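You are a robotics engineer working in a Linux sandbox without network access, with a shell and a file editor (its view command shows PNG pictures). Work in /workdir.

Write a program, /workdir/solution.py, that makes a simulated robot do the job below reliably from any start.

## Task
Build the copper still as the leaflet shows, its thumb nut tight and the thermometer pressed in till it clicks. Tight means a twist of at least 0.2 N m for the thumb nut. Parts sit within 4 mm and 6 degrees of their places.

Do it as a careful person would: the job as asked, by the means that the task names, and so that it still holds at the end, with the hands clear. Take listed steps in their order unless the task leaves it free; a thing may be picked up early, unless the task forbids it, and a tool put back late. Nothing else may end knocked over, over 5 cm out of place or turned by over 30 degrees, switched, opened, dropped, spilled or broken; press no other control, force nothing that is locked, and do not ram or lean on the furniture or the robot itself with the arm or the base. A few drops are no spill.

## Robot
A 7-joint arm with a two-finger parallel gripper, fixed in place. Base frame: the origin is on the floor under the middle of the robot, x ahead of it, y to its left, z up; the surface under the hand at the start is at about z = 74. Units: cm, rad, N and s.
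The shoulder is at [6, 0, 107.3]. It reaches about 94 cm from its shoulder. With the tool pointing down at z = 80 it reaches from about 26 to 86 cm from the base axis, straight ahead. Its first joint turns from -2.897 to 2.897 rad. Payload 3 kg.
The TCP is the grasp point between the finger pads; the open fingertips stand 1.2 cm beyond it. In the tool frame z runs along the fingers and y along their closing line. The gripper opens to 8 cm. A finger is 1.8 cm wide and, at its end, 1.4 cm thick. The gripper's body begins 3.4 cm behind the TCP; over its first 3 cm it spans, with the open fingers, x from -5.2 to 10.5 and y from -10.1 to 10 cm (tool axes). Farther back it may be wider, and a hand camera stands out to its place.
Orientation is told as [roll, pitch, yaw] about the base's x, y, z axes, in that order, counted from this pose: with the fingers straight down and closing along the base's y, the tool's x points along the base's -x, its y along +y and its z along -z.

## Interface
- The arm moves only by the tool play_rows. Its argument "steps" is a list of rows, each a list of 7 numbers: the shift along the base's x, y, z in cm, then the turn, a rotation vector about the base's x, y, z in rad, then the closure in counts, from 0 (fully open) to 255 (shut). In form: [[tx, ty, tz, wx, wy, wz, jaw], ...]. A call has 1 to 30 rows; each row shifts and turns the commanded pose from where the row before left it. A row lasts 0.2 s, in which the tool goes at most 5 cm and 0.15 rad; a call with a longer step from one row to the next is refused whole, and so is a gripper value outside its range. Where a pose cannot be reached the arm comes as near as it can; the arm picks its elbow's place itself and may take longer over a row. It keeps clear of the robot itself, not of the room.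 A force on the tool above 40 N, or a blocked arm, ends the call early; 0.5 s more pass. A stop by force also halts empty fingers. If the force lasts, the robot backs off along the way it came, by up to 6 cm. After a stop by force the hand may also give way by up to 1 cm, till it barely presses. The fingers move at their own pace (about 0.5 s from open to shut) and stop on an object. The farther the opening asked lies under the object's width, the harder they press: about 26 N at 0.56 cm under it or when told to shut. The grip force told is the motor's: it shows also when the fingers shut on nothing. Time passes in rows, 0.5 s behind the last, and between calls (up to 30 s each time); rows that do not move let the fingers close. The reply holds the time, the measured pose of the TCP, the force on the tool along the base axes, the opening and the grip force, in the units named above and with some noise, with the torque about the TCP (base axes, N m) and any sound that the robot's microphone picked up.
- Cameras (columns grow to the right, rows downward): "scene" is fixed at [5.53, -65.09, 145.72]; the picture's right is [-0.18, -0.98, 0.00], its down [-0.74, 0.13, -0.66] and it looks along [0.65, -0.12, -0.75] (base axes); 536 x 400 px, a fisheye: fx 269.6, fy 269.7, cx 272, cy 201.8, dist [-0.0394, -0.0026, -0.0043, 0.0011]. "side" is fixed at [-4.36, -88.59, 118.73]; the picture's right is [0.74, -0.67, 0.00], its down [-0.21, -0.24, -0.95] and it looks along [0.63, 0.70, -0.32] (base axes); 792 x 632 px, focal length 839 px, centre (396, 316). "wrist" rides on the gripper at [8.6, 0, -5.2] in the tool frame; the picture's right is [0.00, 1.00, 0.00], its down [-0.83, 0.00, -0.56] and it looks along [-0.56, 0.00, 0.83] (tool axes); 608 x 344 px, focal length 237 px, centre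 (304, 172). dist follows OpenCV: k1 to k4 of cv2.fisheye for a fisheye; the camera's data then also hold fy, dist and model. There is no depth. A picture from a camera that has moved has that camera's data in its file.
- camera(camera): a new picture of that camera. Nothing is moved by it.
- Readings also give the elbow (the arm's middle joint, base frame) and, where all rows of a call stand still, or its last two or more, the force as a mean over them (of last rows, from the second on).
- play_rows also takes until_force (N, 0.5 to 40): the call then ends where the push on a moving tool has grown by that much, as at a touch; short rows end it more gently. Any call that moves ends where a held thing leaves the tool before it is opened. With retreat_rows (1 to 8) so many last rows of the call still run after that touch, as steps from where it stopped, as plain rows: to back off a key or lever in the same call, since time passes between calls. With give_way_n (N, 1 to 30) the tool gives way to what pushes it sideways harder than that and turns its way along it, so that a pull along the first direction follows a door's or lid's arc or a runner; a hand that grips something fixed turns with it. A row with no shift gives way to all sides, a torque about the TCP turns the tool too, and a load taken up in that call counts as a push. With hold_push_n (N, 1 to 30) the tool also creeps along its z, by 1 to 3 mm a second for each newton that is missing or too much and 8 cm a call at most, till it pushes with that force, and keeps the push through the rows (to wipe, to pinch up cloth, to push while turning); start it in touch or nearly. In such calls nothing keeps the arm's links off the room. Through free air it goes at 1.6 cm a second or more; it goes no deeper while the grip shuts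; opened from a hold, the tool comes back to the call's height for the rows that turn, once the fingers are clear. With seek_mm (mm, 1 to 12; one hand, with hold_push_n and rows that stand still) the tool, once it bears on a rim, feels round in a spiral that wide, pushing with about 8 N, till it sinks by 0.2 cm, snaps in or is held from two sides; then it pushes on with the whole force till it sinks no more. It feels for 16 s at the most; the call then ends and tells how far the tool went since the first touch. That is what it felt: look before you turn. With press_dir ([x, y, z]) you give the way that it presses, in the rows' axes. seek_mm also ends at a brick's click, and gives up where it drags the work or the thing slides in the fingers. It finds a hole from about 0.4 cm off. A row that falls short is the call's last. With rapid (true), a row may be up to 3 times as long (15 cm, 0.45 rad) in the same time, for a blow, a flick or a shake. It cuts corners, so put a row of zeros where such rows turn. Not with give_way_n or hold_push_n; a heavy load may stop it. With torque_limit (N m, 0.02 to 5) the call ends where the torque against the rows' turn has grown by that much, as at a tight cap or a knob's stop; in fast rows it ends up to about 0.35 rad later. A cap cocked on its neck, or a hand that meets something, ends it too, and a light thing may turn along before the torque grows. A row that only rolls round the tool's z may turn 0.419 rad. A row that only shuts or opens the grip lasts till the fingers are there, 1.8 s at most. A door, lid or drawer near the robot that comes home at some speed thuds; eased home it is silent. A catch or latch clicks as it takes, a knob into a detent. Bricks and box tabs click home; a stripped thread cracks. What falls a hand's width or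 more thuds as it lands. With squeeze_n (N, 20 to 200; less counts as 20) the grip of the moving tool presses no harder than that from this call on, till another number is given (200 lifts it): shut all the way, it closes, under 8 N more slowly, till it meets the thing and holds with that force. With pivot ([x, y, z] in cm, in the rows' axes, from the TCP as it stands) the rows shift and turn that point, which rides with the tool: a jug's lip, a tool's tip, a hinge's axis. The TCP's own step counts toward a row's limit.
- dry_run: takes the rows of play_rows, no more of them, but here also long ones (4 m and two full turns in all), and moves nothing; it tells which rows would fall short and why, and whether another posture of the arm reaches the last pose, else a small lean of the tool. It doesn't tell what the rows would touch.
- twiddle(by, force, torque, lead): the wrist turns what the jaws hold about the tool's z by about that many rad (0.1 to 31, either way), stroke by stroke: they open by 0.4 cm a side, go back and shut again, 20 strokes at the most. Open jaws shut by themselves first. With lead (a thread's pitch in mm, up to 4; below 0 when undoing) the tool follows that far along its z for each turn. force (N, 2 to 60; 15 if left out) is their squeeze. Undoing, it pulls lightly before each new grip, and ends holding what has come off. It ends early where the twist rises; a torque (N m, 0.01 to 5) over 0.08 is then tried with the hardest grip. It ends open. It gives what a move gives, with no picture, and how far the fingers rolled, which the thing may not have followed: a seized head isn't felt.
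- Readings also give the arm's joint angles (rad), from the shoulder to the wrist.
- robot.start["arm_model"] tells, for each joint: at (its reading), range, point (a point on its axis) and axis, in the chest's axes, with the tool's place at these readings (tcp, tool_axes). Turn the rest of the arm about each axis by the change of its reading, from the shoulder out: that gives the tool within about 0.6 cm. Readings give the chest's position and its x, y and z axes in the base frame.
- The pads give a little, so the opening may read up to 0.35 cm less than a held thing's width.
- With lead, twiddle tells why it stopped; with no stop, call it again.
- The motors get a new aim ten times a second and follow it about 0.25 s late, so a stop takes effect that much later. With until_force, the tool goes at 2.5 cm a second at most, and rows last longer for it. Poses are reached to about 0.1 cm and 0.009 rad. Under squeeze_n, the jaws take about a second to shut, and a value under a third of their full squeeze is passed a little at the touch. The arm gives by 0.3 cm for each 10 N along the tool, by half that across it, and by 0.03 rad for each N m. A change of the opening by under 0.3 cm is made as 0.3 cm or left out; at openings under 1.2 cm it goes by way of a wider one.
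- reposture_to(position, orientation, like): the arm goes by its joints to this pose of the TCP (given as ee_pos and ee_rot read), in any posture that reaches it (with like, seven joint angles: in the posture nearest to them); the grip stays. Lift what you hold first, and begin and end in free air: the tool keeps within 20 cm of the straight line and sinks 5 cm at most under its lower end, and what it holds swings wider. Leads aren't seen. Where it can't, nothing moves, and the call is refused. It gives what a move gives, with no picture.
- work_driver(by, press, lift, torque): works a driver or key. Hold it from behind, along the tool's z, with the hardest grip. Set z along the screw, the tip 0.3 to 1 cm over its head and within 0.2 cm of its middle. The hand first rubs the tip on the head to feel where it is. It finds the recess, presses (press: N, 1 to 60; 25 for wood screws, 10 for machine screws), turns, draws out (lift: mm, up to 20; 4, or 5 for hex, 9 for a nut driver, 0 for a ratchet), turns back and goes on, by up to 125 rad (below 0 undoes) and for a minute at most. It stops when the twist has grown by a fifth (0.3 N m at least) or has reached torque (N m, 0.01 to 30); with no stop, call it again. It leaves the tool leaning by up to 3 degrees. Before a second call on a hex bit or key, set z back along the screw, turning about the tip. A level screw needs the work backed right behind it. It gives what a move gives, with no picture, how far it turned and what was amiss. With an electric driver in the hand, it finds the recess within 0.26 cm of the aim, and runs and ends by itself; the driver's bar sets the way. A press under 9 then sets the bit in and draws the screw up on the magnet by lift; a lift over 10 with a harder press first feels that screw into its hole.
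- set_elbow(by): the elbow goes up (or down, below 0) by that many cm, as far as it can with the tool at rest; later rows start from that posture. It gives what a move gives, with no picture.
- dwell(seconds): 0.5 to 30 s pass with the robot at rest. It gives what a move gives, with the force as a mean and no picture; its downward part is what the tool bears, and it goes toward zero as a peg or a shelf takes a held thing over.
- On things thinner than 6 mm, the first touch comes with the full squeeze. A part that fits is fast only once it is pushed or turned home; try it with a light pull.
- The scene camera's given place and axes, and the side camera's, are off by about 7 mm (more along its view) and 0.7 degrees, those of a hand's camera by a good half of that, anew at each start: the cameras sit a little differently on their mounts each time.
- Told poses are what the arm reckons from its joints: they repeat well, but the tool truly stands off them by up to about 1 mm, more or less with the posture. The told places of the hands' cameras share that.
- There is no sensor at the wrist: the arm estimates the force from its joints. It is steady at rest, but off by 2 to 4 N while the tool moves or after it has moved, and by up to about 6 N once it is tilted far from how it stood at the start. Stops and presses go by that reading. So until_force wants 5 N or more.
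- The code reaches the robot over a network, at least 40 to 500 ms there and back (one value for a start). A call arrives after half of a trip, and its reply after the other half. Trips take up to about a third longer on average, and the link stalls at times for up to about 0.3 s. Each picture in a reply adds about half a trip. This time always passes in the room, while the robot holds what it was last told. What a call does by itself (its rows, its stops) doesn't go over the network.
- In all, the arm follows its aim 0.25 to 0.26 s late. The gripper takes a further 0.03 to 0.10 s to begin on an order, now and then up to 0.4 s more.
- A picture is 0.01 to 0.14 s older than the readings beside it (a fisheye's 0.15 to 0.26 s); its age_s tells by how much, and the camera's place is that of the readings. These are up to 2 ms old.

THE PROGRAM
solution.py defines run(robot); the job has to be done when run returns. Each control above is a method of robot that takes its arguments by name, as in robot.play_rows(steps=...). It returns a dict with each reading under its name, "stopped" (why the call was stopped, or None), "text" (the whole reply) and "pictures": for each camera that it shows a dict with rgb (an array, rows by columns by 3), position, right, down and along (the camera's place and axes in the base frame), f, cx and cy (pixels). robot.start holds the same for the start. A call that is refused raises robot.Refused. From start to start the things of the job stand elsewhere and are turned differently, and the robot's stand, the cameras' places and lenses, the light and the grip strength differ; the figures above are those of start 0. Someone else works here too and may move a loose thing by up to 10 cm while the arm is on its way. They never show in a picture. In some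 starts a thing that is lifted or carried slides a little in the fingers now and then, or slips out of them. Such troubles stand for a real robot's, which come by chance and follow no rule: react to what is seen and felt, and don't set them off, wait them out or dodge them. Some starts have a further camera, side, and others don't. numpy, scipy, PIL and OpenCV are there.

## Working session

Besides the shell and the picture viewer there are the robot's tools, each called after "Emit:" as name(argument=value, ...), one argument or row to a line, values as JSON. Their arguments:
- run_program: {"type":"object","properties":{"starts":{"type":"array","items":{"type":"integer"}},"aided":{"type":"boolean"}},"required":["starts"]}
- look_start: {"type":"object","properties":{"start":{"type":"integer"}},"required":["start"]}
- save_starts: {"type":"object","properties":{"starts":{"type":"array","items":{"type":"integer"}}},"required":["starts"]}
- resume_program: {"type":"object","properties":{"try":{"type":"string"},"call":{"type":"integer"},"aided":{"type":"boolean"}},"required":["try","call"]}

Start 0 reads:
clock: 0.0
ee_pos: [43.75, 20.92, 107.21]
ee_rot: [-0.002, 0.0, 0.0]
contact_force: [0.0, 0.0, 0.0]
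torque: [0.0, 0.0, 0.0]
gripper_width: 8.02
finger_force: 0.1
joint angles: [0.475, -0.349, 0.03, 2.44, 0.01, 1.052, 0.496]
elbow: [3.2, -1.22, 139.8]
chest position: [-0.0, -0.02, 107.31]
chest axes: [[1.0, 0.0, 0.0], [0.0, 1.0, 0.0], [0.0, 0.0, 1.0]]
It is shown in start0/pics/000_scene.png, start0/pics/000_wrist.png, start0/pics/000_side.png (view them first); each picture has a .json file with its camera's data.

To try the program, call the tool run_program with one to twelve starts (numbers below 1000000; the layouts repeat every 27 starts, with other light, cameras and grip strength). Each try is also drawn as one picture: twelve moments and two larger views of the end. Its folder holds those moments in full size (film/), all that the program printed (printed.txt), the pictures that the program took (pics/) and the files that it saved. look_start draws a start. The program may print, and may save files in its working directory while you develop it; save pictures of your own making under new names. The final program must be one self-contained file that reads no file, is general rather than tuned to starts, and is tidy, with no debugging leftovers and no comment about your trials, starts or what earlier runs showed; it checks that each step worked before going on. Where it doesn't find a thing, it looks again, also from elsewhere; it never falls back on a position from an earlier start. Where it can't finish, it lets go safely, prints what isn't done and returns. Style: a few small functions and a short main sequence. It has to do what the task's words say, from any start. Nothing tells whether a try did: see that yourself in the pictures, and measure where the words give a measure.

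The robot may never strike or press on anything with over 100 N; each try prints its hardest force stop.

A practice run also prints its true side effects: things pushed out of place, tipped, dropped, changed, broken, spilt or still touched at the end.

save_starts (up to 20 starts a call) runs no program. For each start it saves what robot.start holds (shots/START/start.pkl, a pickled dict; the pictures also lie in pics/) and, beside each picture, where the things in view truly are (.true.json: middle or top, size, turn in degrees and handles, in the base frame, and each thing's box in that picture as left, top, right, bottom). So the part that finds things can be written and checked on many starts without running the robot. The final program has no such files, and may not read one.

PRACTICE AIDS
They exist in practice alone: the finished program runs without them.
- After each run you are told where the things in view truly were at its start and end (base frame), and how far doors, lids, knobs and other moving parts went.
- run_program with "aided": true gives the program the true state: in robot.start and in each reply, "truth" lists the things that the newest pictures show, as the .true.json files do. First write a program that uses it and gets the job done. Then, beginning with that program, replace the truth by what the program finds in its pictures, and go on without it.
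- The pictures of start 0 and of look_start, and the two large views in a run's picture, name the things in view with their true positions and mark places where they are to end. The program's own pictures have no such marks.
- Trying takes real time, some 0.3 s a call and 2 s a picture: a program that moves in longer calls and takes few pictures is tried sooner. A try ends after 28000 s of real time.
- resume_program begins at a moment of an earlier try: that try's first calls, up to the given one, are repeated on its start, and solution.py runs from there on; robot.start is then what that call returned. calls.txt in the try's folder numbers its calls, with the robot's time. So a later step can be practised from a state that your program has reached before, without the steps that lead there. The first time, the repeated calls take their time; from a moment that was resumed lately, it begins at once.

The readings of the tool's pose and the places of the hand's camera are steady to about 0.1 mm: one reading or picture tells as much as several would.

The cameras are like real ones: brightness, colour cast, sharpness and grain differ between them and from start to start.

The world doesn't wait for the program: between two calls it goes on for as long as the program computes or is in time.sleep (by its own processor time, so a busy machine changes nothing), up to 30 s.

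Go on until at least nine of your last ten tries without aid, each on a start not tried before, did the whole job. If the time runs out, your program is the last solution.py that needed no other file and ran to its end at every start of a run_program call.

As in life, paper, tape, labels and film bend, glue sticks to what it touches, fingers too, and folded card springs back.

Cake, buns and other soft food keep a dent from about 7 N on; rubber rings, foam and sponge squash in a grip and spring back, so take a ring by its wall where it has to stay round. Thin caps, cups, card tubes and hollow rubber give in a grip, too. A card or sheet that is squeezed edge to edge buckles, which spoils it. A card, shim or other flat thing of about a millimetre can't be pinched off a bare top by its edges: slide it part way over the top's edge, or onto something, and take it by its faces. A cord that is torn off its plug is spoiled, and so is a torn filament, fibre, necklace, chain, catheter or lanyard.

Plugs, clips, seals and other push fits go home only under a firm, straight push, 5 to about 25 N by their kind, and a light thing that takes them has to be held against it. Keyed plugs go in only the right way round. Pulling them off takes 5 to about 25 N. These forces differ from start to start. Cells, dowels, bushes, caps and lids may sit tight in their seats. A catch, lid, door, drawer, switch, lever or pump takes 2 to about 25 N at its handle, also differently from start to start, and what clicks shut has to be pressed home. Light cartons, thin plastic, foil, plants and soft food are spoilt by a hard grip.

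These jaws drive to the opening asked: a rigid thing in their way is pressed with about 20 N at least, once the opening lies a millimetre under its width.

```bash
cd /workdir; ls -laR . | head -50; for f in start0/pics/*.json; do echo $f; cat $f; echo; done
```

```text
.:
total 16
drwxr-xr-x  4 agent agent 4096 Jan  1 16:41 .
drwxr-xr-x 22 root  root  4096 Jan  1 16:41 ..
drwxr-xr-x  2 agent agent 4096 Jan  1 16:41 pics
drwxr-xr-x  3 agent agent 4096 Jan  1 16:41 start0

./pics:
total 8
drwxr-xr-x 2 agent agent 4096 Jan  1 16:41 .
drwxr-xr-x 4 agent agent 4096 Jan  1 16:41 ..

./start0:
total 12
drwxr-xr-x 3 agent agent 4096 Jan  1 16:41 .
drwxr-xr-x 4 agent agent 4096 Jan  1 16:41 ..
drwxr-xr-x 2 agent agent 4096 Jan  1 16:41 pics

./start0/pics:
total 1216
drwxr-xr-x 2 agent agent   4096 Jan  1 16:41 .
drwxr-xr-x 3 agent agent   4096 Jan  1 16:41 ..
-rw-r--r-- 1 agent agent    273 Jan  1  1970 000_scene.json
-rw-r--r-- 1 agent agent 349014 Jan  1  1970 000_scene.png
-rw-r--r-- 1 agent agent    196 Jan  1  1970 000_side.json
-rw-r--r-- 1 agent agent 595211 Jan  1  1970 000_side.png
-rw-r--r-- 1 agent agent    189 Jan  1  1970 000_wrist.json
-rw-r--r-- 1 agent agent 271028 Jan  1  1970 000_wrist.png
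start0/pics/000_scene.json
{"position": [5.53, -65.09, 145.72], "right": [-0.1771, -0.9842, 0.0], "down": [-0.7388, 0.133, -0.6607], "along": [0.6503, -0.117, -0.7506], "f": 269.6, "cx": 272.0, "cy": 201.8, "fy": 269.7, "dist": [-0.0394, -0.0026, -0.0043, 0.0011], "model": "fisheye", "age_s": 0.214}
start0/pics/000_side.json
{"position": [-4.36, -88.59, 118.73], "right": [0.743, -0.6692, 0.0], "down": [-0.2118, -0.2352, -0.9486], "along": [0.6348, 0.7048, -0.3165], "f": 838.9, "cx": 396.0, "cy": 316.0, "age_s": 0.075}
start0/pics/000_wrist.json
{"position": [35.16, 20.85, 112.5], "right": [-0.002, 1.0, -0.0013], "down": [0.8272, 0.0024, 0.5619], "along": [0.5619, 0.0, -0.8272], "f": 237.3, "cx": 304.0, "cy": 172.0, "age_s": 0.068}
```

View /workdir/start0/pics/000_scene.png

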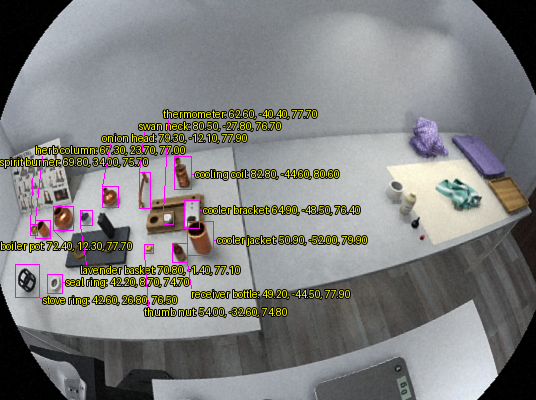

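View /workdir/start0/pics/000_wrist.png

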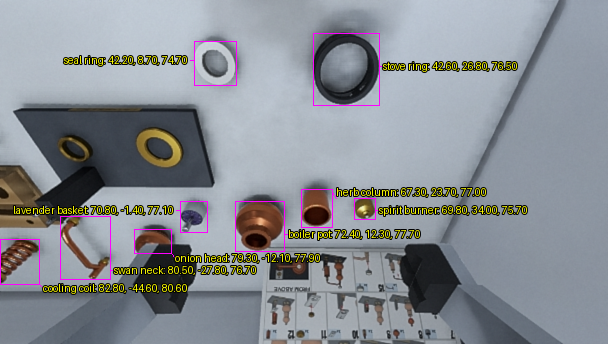

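View /workdir/start0/pics/000_side.png

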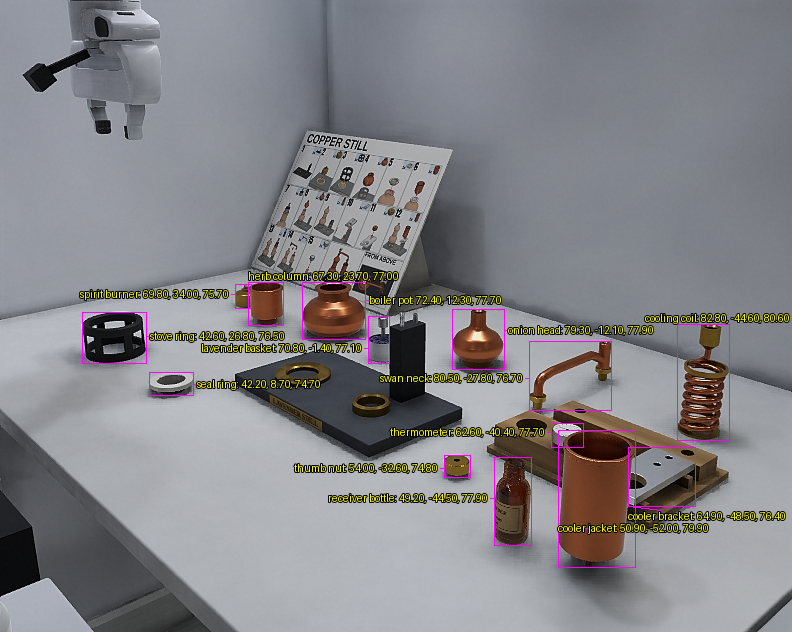

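Emit:
save_starts(
  starts=[0,1,2,3,4,5,6,7,8,9,10,11,12,13,14,15,16,17,18,19],
)

```text
shots/0: start.pkl, pics/000_scene.true.json, pics/000_wrist.true.json, pics/000_side.true.json
shots/1: start.pkl, pics/000_scene.true.json, pics/000_wrist.true.json, pics/000_side.true.json
shots/2: start.pkl, pics/000_scene.true.json, pics/000_wrist.true.json, pics/000_side.true.json
shots/3: start.pkl, pics/000_scene.true.json, pics/000_wrist.true.json, pics/000_side.true.json
shots/4: start.pkl, pics/000_scene.true.json, pics/000_wrist.true.json, pics/000_side.true.json
shots/5: start.pkl, pics/000_scene.true.json, pics/000_wrist.true.json, pics/000_side.true.json
shots/6: start.pkl, pics/000_scene.true.json, pics/000_wrist.true.json, pics/000_side.true.json
shots/7: start.pkl, pics/000_scene.true.json, pics/000_wrist.true.json, pics/000_side.true.json
shots/8: start.pkl, pics/000_scene.true.json, pics/000_wrist.true.json, pics/000_side.true.json
shots/9: start.pkl, pics/000_scene.true.json, pics/000_wrist.true.json, pics/000_side.true.json
shots/10: start.pkl, pics/000_scene.true.json, pics/000_wrist.true.json, pics/000_side.true.json
shots/11: start.pkl, pics/000_scene.true.json, pics/000_wrist.true.json, pics/000_side.true.json
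shots/12: start.pkl, pics/000_scene.true.json, pics/000_wrist.true.json, pics/000_side.true.json
shots/13: start.pkl, pics/000_scene.true.json, pics/000_wrist.true.json, pics/000_side.true.json
shots/14: start.pkl, pics/000_scene.true.json, pics/000_wrist.true.json, pics/000_side.true.json
shots/15: start.pkl, pics/000_scene.true.json, pics/000_wrist.true.json, pics/000_side.true.json
shots/16: start.pkl, pics/000_scene.true.json, pics/000_wrist.true.json, pics/000_side.true.json
shots/17: start.pkl, pics/000_scene.true.json, pics/000_wrist.true.json, pics/000_side.true.json
shots/18: start.pkl, pics/000_scene.true.json, pics/000_wrist.true.json, pics/000_side.true.json
shots/19: start.pkl, pics/000_scene.true.json, pics/000_wrist.true.json, pics/000_side.true.json
```

```bash
cd /workdir; nproc; free -g; python3 -c "import sys,cv2,numpy,scipy;print(sys.version,cv2.__version__,numpy.__version__,scipy.__version__)"; pip list 2>/dev/null | head -60; which gcc g++ clang
```

```text
2
               total        used        free      shared  buff/cache   available
Mem:               3           0           3           0           0           3
Swap:              0           0           0
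3.13.15 (main, Aug  5 2026, 12:25:43) [GCC 15.3.0] 4.12.0 2.3.5 1.16.1which: no gcc in (/usr/local/sbin:/usr/local/bin:/usr/sbin:/usr/bin:/sbin:/bin)
which: no g++ in (/usr/local/sbin:/usr/local/bin:/usr/sbin:/usr/bin:/sbin:/bin)
which: no clang in (/usr/local/sbin:/usr/local/bin:/usr/sbin:/usr/bin:/sbin:/bin)
```

```bash
cd /workdir; ls -R shots/0 shots/1; cat shots/0/pics/000_side.true.json; echo; cat shots/0/pics/000_wrist.true.json; echo;  python3 -c "
import pickle
d=pickle.load(open('shots/0/start.pkl','rb'))
for k,v in d.items():
    if k=='pictures':
        for c,p in v.items(): print(c,{a:(b if a!='rgb' else b.shape) for a,b in p.items()})
    else: print(k,v)
"; ls shots/*/pics | grep -c side.png
```

```text
shots/0:
pics
start.pkl

shots/0/pics:
000_scene.json
000_scene.png
000_scene.true.json
000_side.json
000_side.png
000_side.true.json
000_wrist.json
000_wrist.png
000_wrist.true.json

shots/1:
pics
start.pkl

shots/1/pics:
000_scene.json
000_scene.png
000_scene.true.json
000_side.json
000_side.png
000_side.true.json
000_wrist.json
000_wrist.png
000_wrist.true.json
{"time_s": 0.0, "things": [{"name": "spirit burner", "centre": [69.8, 34.0, 75.7], "size": [4.0, 4.0, 3.3], "yaw": -166.0, "tilt": 0, "foot_top_z": [74.0, 77.3], "box": [235, 284, 251, 308]}, {"name": "stove ring", "centre": [42.6, 26.8, 76.5], "size": [8.5, 8.5, 5.0], "yaw": 94.0, "tilt": 0, "foot_top_z": [74.0, 79.0], "box": [82, 312, 146, 363]}, {"name": "boiler pot", "centre": [72.4, 12.3, 77.7], "size": [10.0, 10.0, 7.5], "yaw": -88.0, "tilt": 0, "foot_top_z": [74.0, 81.5], "box": [302, 282, 365, 339]}, {"name": "seal ring", "centre": [42.2, 8.7, 74.7], "size": [5.7, 5.7, 1.4], "yaw": 59.0, "tilt": 0, "foot_top_z": [74.0, 75.4], "box": [149, 372, 193, 395]}, {"name": "herb column", "centre":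 [67.3, 23.7, 77.0], "size": [5.6, 5.6, 6.0], "yaw": 119.0, "tilt": 0, "foot_top_z": [74.0, 80.0], "box": [248, 282, 283, 325]}, {"name": "lavender basket", "centre": [70.8, -1.4, 77.1], "size": [4.4, 4.4, 6.2], "yaw": -99.0, "tilt": 0, "foot_top_z": [74.0, 80.2], "box": [368, 316, 389, 363]}, {"name": "onion head", "centre": [79.3, -12.1, 77.9], "size": [7.4, 7.4, 7.8], "yaw": 104.0, "tilt": 0, "foot_top_z": [74.0, 81.8], "box": [452, 309, 504, 369]}, {"name": "receiver bottle", "centre": [49.2, -44.5, 77.9], "size": [3.2, 3.2, 7.9], "yaw": -117.0, "tilt": 0, "foot_top_z": [74.0, 81.9], "box": [494, 457, 531, 545]}, {"name": "cooler bracket", "centre": [64.9, -48.5, 76.4], "size": [4.8, 10.8, 0.8], "yaw": -91.0, "tilt": 0, "foot_top_z": [76.0, 76.8], "box": [628, 447, 695, 506]}, {"name": "cooler jacket", "centre": [50.9, -52.0, 79.9], "size": [5.9, 5.9, 11.8], "yaw": 176.0, "tilt": 0, "foot_top_z": [74.0, 85.8], "box": [558, 430, 635, 567]}, {"name": "cooling coil", "centre": [82.8, -44.6, 80.6], "size": [4.8, 4.8, 13.1], "yaw": 76.0, "tilt": 0, "foot_top_z": [74.0, 87.1], "box": [677, 324, 729, 440]}, {"name": "swan neck", "centre": [80.5, -27.8, 76.7], "size": [16.1, 2.1, 5.4], "yaw": -180.0, "tilt": 0, "foot_top_z": [74.0, 79.4], "box": [529, 341, 611, 410]}, {"name": "thumb nut", "centre": [54.0, -32.6, 74.8], "size": [2.7, 2.7, 1.6], "yaw": 5.0, "tilt": 0, "foot_top_z": [74.0, 75.6], "box": [444, 455, 470, 477]}, {"name": "thermometer", "centre": [62.6, -40.4, 77.7], "size": [3.2, 3.2, 3.0], "yaw": -91.0, "tilt": 0, "foot_top_z": [76.2, 79.2], "box": [551, 423, 583, 447]}]}
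{"time_s": 0.0, "things": [{"name": "spirit burner", "centre": [69.8, 34.0, 75.7], "size": [4.0, 4.0, 3.3], "yaw": -166.0, "tilt": 0, "foot_top_z": [74.0, 77.3], "box": [354, 198, 375, 219]}, {"name": "stove ring", "centre": [42.6, 26.8, 76.5], "size": [8.5, 8.5, 5.0], "yaw": 94.0, "tilt": 0, "foot_top_z": [74.0, 79.0], "box": [313, 33, 379, 105]}, {"name": "boiler pot", "centre": [72.4, 12.3, 77.7], "size": [10.0, 10.0, 7.5], "yaw": -88.0, "tilt": 0, "foot_top_z": [74.0, 81.5], "box": [235, 201, 284, 251]}, {"name": "seal ring", "centre": [42.2, 8.7, 74.7], "size": [5.7, 5.7, 1.4], "yaw": 59.0, "tilt": 0, "foot_top_z": [74.0, 75.4], "box": [194, 41, 236, 85]}, {"name": "herb column", "centre": [67.3, 23.7, 77.0], "size": [5.6, 5.6, 6.0], "yaw": 119.0, "tilt": 0, "foot_top_z": [74.0, 80.0], "box": [301, 189, 332, 227]}, {"name": "lavender basket", "centre": [70.8, -1.4, 77.1], "size": [4.4, 4.4, 6.2], "yaw": -99.0, "tilt": 0, "foot_top_z": [74.0, 80.2], "box": [180, 201, 207, 232]}, {"name": "onion head", "centre": [79.3, -12.1, 77.9], "size": [7.4, 7.4, 7.8], "yaw": 104.0, "tilt": 0, "foot_top_z": [74.0, 81.8], "box": [134, 229, 171, 253]}, {"name": "receiver bottle", "centre": [49.2, -44.5, 77.9], "size": [3.2, 3.2, 7.9], "yaw": -117.0, "tilt": 0, "foot_top_z": [74.0, 81.9]}, {"name": "cooler bracket", "centre": [64.9, -48.5, 76.4], "size": [4.8, 10.8, 0.8], "yaw": -91.0, "tilt": 0, "foot_top_z": [76.0, 76.8]}, {"name": "cooler jacket", "centre": [50.9, -52.0, 79.9], "size": [5.9, 5.9, 11.8], "yaw": 176.0, "tilt": 0, "foot_top_z": [74.0, 85.8]}, {"name": "cooling coil", "centre": [82.8, -44.6, 80.6], "size": [4.8, 4.8, 13.1], "yaw": 76.0, "tilt": 0, "foot_top_z": [74.0, 87.1], "box": [0, 239, 39, 284]}, {"name": "swan neck", "centre": [80.5, -27.8, 76.7], "size": [16.1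, 2.1, 5.4], "yaw": -180.0, "tilt": 0, "foot_top_z": [74.0, 79.4], "box": [60, 216, 110, 279]}, {"name": "thumb nut", "centre": [54.0, -32.6, 74.8], "size": [2.7, 2.7, 1.6], "yaw": 5.0, "tilt": 0, "foot_top_z": [74.0, 75.6]}, {"name": "thermometer", "centre": [62.6, -40.4, 77.7], "size": [3.2, 3.2, 3.0], "yaw": -91.0, "tilt": 0, "foot_top_z": [76.2, 79.2]}]}
stopped None
text clock: 0.0
ee_pos: [43.75, 20.92, 107.21]
ee_rot: [-0.002, 0.0, 0.0]
contact_force: [0.0, 0.0, 0.0]
torque: [0.0, 0.0, 0.0]
gripper_width: 8.02
finger_force: 0.1
joint angles: [0.475, -0.349, 0.03, 2.44, 0.01, 1.052, 0.496]
elbow: [3.2, -1.22, 139.8]
chest position: [-0.0, -0.02, 107.31]
chest axes: [[1.0, 0.0, 0.0], [0.0, 1.0, 0.0], [0.0, 0.0, 1.0]]
clock 0.0
ee_pos [43.75, 20.92, 107.21]
ee_rot [-0.002, 0.0, 0.0]
contact_force [0.0, 0.0, 0.0]
torque [0.0, 0.0, 0.0]
gripper_width 8.02
finger_force 0.1
joint angles [0.475, -0.349, 0.03, 2.44, 0.01, 1.052, 0.496]
elbow [3.2, -1.22, 139.8]
chest position [-0.0, -0.02, 107.31]
chest axes [[1.0, 0.0, 0.0], [0.0, 1.0, 0.0], [0.0, 0.0, 1.0]]
scene {'position': array([  5.53, -65.09, 145.72]), 'right': array([-0.1771, -0.9842,  0.    ]), 'down': array([-0.7388,  0.133 , -0.6607]), 'along': array([ 0.6503, -0.117 , -0.7506]), 'f': 269.6, 'cx': 272.0, 'cy': 201.8, 'fy': 269.7, 'dist': array([-0.0394, -0.0026, -0.0043,  0.0011]), 'model': 'fisheye', 'age_s': 0.214, 'rgb': (400, 536, 3)}
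wrist {'position': array([ 35.16,  20.85, 112.5 ]), 'right': array([-0.002 ,  1.    , -0.0013]), 'down': array([0.8272, 0.0024, 0.5619]), 'along': array([ 0.5619,  0.    , -0.8272]), 'f': 237.3, 'cx': 304.0, 'cy': 172.0, 'age_s': 0.068, 'rgb': (344, 608, 3)}
side {'position': array([ -4.36, -88.59, 118.73]), 'right': array([ 0.743 , -0.6692,  0.    ]), 'down': array([-0.2118, -0.2352, -0.9486]), 'along': array([ 0.6348,  0.7048, -0.3165]), 'f': 838.9, 'cx': 396.0, 'cy': 316.0, 'age_s': 0.075, 'rgb': (632, 792, 3)}
arm_model {'at': [0.47421, -0.34907, 0.02985, 2.43945, 0.01082, 1.05208, 0.49655], 'range': [[-2.86234, 2.86234], [-1.72788, 1.72788], [-2.86234, 2.86234], [0.10472, 3.03687], [-2.86234, 2.86234], [-0.57596, 3.12414], [-3.64774, 2.07694]], 'point': [[6.0, 0.0, 0.0], [6.0, 0.0, 0.0], [-3.62, -4.94, 29.69], [3.16, -1.18, 32.51], [36.03, 16.73, 20.61], [36.03, 16.73, 20.61], [43.76, 20.91, 9.9]], 'axis': [[0.0, 0.0, 1.0], [-0.4566, 0.8897, 0.0], [-0.3043, -0.1562, 0.9397], [-0.4813, 0.8765, -0.0102], [0.7633, 0.4133, -0.4965], [-0.4766, 0.8791, -0.0008], [-0.0004, -0.0011, -1.0]], 'slides': [False, False, False, False, False, False, False], 'tcp': [43.76, 20.9, -0.1], 'tool_axes': [[-1.0, -0.0003, 0.0004], [-0.0003, 1.0, -0.0011], [-0.0004, -0.0011, -1.0]]}
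20
```

View /workdir/shots/0/pics/000_side.png

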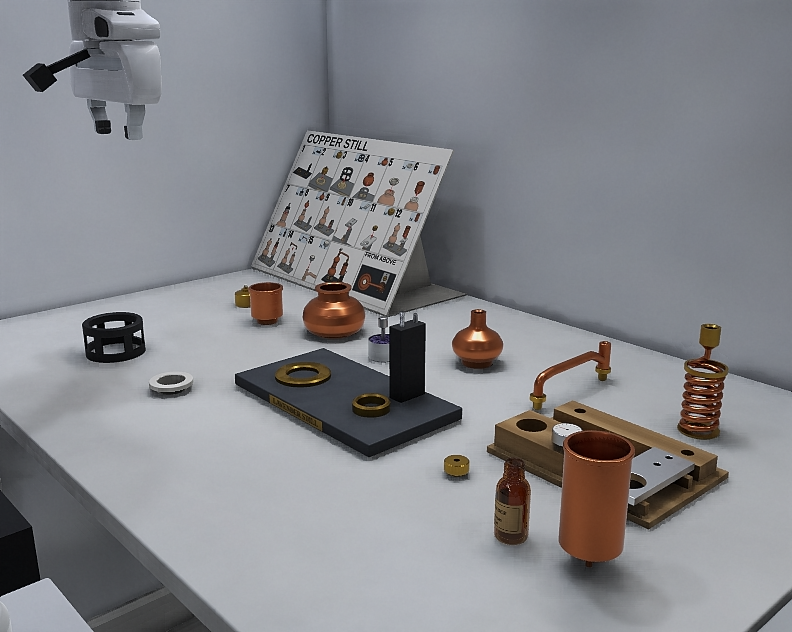

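```bash
cd /workdir; mkdir -p dev/v; cat > dev/mont.py <<'E'
import sys,cv2,numpy as np
def mont(files,out,cols,scale=1.0,labels=None):
    ims=[cv2.imread(f) if isinstance(f,str) else f for f in files]
    ims=[cv2.resize(i,None,fx=scale,fy=scale,interpolation=cv2.INTER_CUBIC if scale>1 else cv2.INTER_AREA) for i in ims]
    h=max(i.shape[0] for i in ims);w=max(i.shape[1] for i in ims)
    rows=(len(ims)+cols-1)//cols
    M=np.zeros((rows*h,cols*w,3),np.uint8)
    for k,i in enumerate(ims):
        i=i.copy()
        l=labels[k] if labels else (files[k][-34:] if isinstance(files[k],str) else str(k))
        cv2.putText(i,l,(3,12),0,0.45,(0,255,255),1)
        M[k//cols*h:k//cols*h+i.shape[0],k%cols*w:k%cols*w+i.shape[1]]=i
    cv2.imwrite(out,M)
if __name__=='__main__':
    mont(sys.argv[4:],sys.argv[1],int(sys.argv[2]),float(sys.argv[3]))
E
python3 dev/mont.py dev/v/m.png 3 0.75 shots/{1,2,3,4,5,6,7,8,9}/pics/000_side.png
python3 dev/mont.py dev/v/m2.png 3 1 shots/{1,2,3,4,5,6,7,8,9}/pics/000_scene.png
```

```text
(no output)
```

View /workdir/dev/v/m.png

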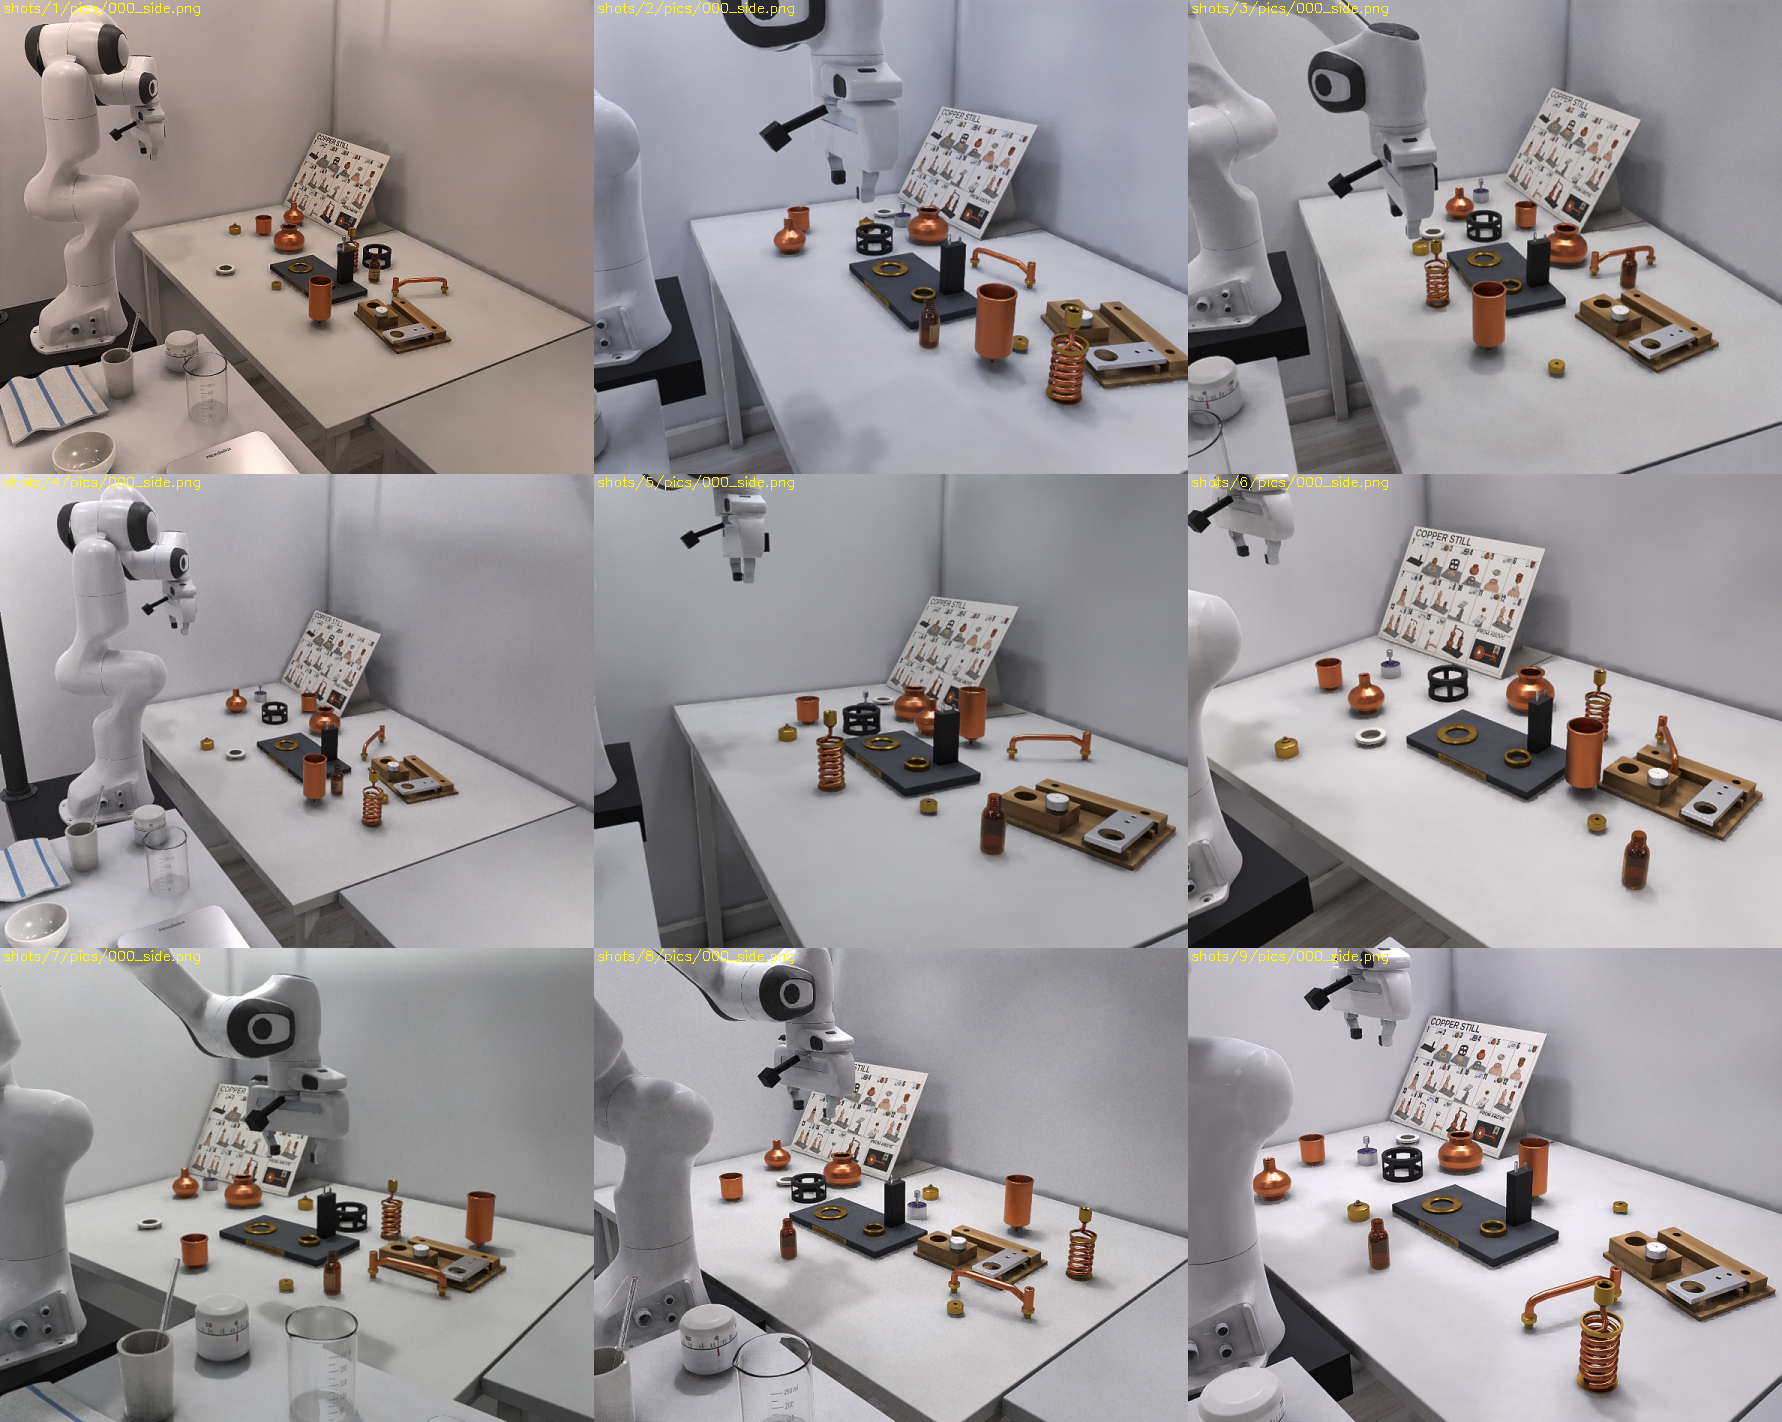

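View /workdir/dev/v/m2.png

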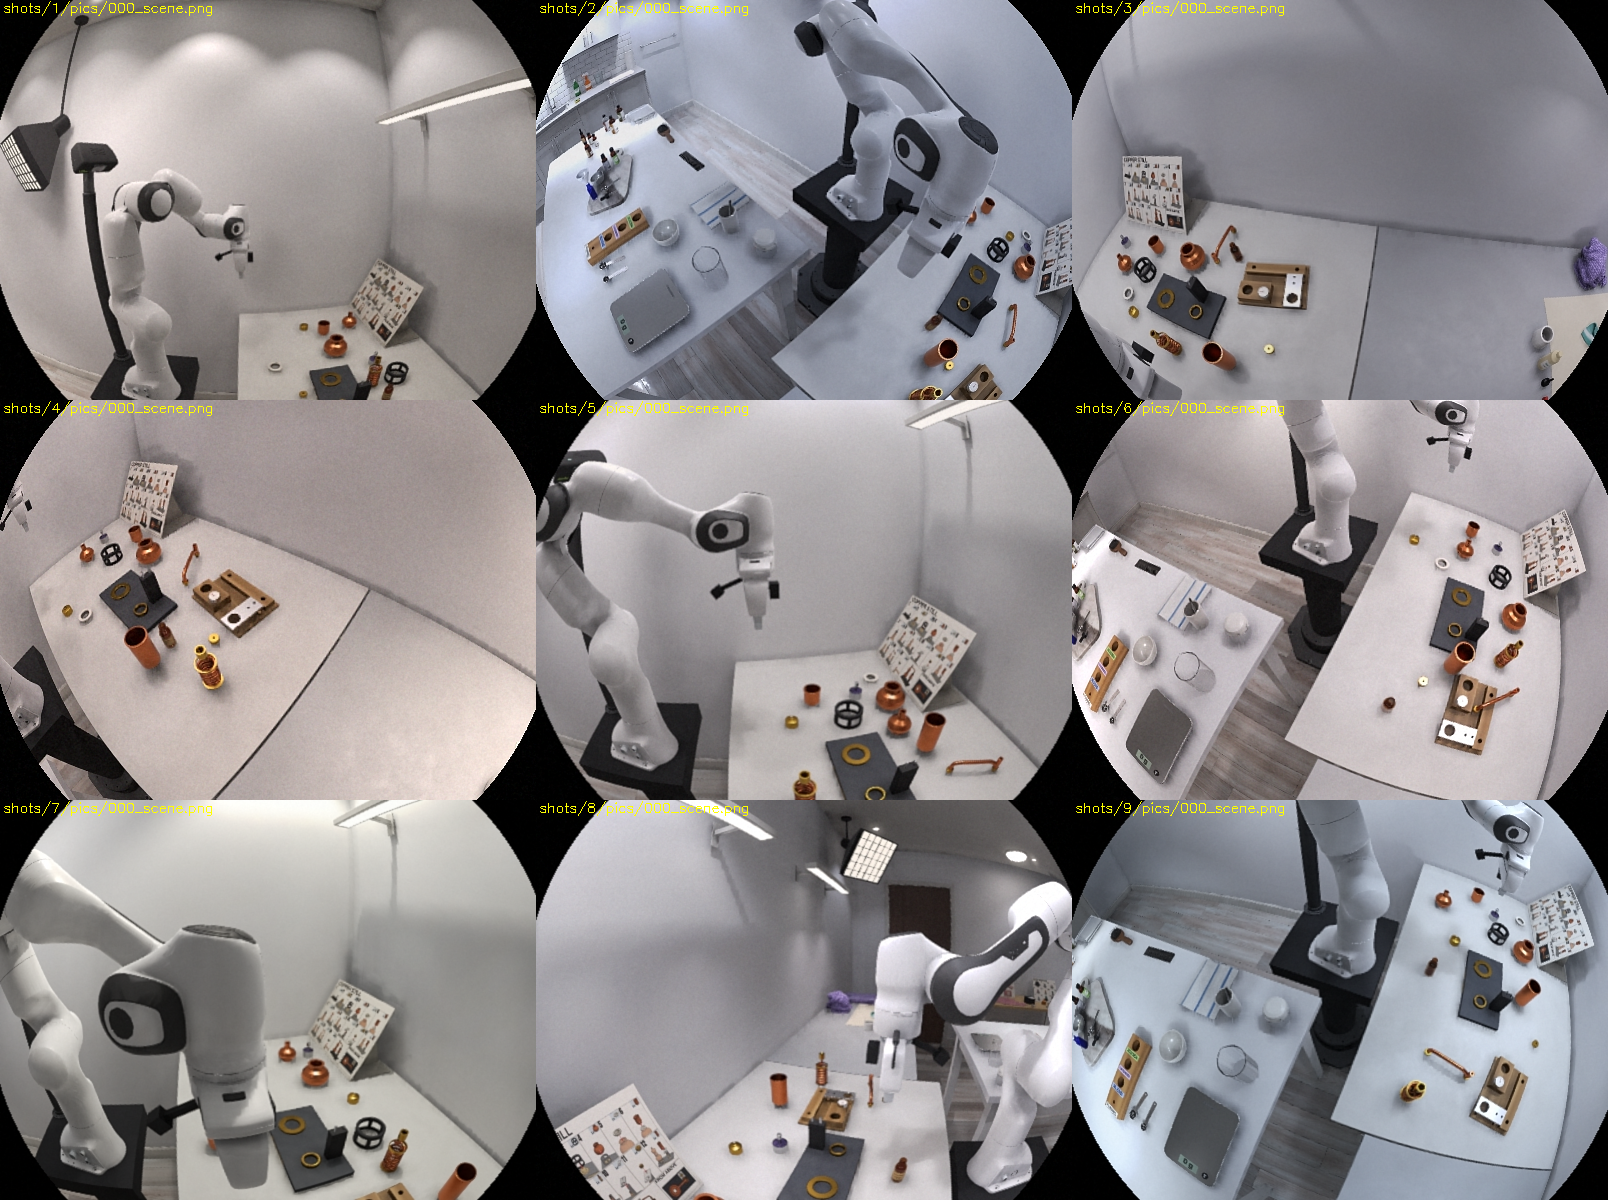

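Emit:
save_starts(
  starts=[20,21,22,23,24,25,26,27,28,29,30,31,32,33,54,55,56,1000,1001,1002],
)

```text
shots/20: start.pkl, pics/000_scene.true.json, pics/000_wrist.true.json, pics/000_side.true.json
shots/21: start.pkl, pics/000_scene.true.json, pics/000_wrist.true.json, pics/000_side.true.json
shots/22: start.pkl, pics/000_scene.true.json, pics/000_wrist.true.json, pics/000_side.true.json
shots/23: start.pkl, pics/000_scene.true.json, pics/000_wrist.true.json, pics/000_side.true.json
shots/24: start.pkl, pics/000_scene.true.json, pics/000_wrist.true.json, pics/000_side.true.json
shots/25: start.pkl, pics/000_scene.true.json, pics/000_wrist.true.json, pics/000_side.true.json
shots/26: start.pkl, pics/000_scene.true.json, pics/000_wrist.true.json, pics/000_side.true.json
shots/27: start.pkl, pics/000_scene.true.json, pics/000_wrist.true.json, pics/000_side.true.json
shots/28: start.pkl, pics/000_scene.true.json, pics/000_wrist.true.json, pics/000_side.true.json
shots/29: start.pkl, pics/000_scene.true.json, pics/000_wrist.true.json, pics/000_side.true.json
shots/30: start.pkl, pics/000_scene.true.json, pics/000_wrist.true.json, pics/000_side.true.json
shots/31: start.pkl, pics/000_scene.true.json, pics/000_wrist.true.json, pics/000_side.true.json
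shots/32: start.pkl, pics/000_scene.true.json, pics/000_wrist.true.json, pics/000_side.true.json
shots/33: start.pkl, pics/000_scene.true.json, pics/000_wrist.true.json, pics/000_side.true.json
shots/54: start.pkl, pics/000_scene.true.json, pics/000_wrist.true.json, pics/000_side.true.json
shots/55: start.pkl, pics/000_scene.true.json, pics/000_wrist.true.json, pics/000_side.true.json
shots/56: start.pkl, pics/000_scene.true.json, pics/000_wrist.true.json, pics/000_side.true.json
shots/1000: start.pkl, pics/000_scene.true.json, pics/000_wrist.true.json, pics/000_side.true.json
shots/1001: start.pkl, pics/000_scene.true.json, pics/000_wrist.true.json, pics/000_side.true.json
shots/1002: start.pkl, pics/000_scene.true.json, pics/000_wrist.true.json, pics/000_side.true.json
```

```bash
cd /workdir; cat > dev/tab.py <<'E'
import json,glob,pickle,numpy as np,os
S=sorted(int(s) for s in os.listdir('shots'))
allT={}
for s in S:
    T={}
    for f in glob.glob(f'shots/{s}/pics/*.true.json'):
        for t in json.load(open(f))['things']: T[t['name']]=t
    d=pickle.load(open(f'shots/{s}/start.pkl','rb'))
    allT[s]=T
    w=d['pictures']['wrist']
    print(s,len(T),list(d['pictures']),d['ee_pos'],d['ee_rot'],d['chest position'],d['joint angles'],w['f'],w['rgb'].shape, w.get('dist'), min(t['foot_top_z'][0] for t in T.values()))
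names=list(allT[0])
for n in names:
    P=np.array([T[n]['centre'] for T in allT.values() if n in T]);Z=np.array([T[n]['size'] for T in allT.values() if n in T])
    r=np.hypot(P[:,0],P[:,1])
    print(n,len(P),P.min(0),P.max(0),'r',r.min().round(),r.max().round(),Z.min(0),Z.max(0),set(T[n]['tilt'] for T in allT.values() if n in T))
print(set(k for T in allT.values() for k in T)-set(names))
pickle.dump(allT,open('dev/allT.pkl','wb'))
E
python3 dev/tab.py
```

```text
0 14 ['scene', 'wrist', 'side'] [43.75, 20.92, 107.21] [-0.002, 0.0, 0.0] [-0.0, -0.02, 107.31] [0.475, -0.349, 0.03, 2.44, 0.01, 1.052, 0.496] 237.3 (344, 608, 3) None 74.0
1 14 ['scene', 'wrist', 'side'] [35.93, 42.92, 104.64] [0.0, 0.0, 0.002] [0.0, -0.01, 107.3] [0.956, -0.045, 0.005, 2.19, 0.0, 0.998, 0.96] 237.3 (344, 608, 3) None 74.0Traceback (most recent call last):
  File "/workdir/dev/tab.py", line 11, in <module>
    print(s,len(T),list(d['pictures']),d['ee_pos'],d['ee_rot'],d['chest position'],d['joint angles'],w['f'],w['rgb'].shape, w.get('dist'), min(t['foot_top_z'][0] for t in T.values()))
                                                                                                                                           ~~~^^^^^^^^^^^^^^^^^^^^^^^^^^^^^^^^^^^^^^^^
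  File "/workdir/dev/tab.py", line 11, in <genexpr>
    print(s,len(T),list(d['pictures']),d['ee_pos'],d['ee_rot'],d['chest position'],d['joint angles'],w['f'],w['rgb'].shape, w.get('dist'), min(t['foot_top_z'][0] for t in T.values()))
                                                                                                                                               ~^^^^^^^^^^^^^^
KeyError: 'foot_top_z'
```

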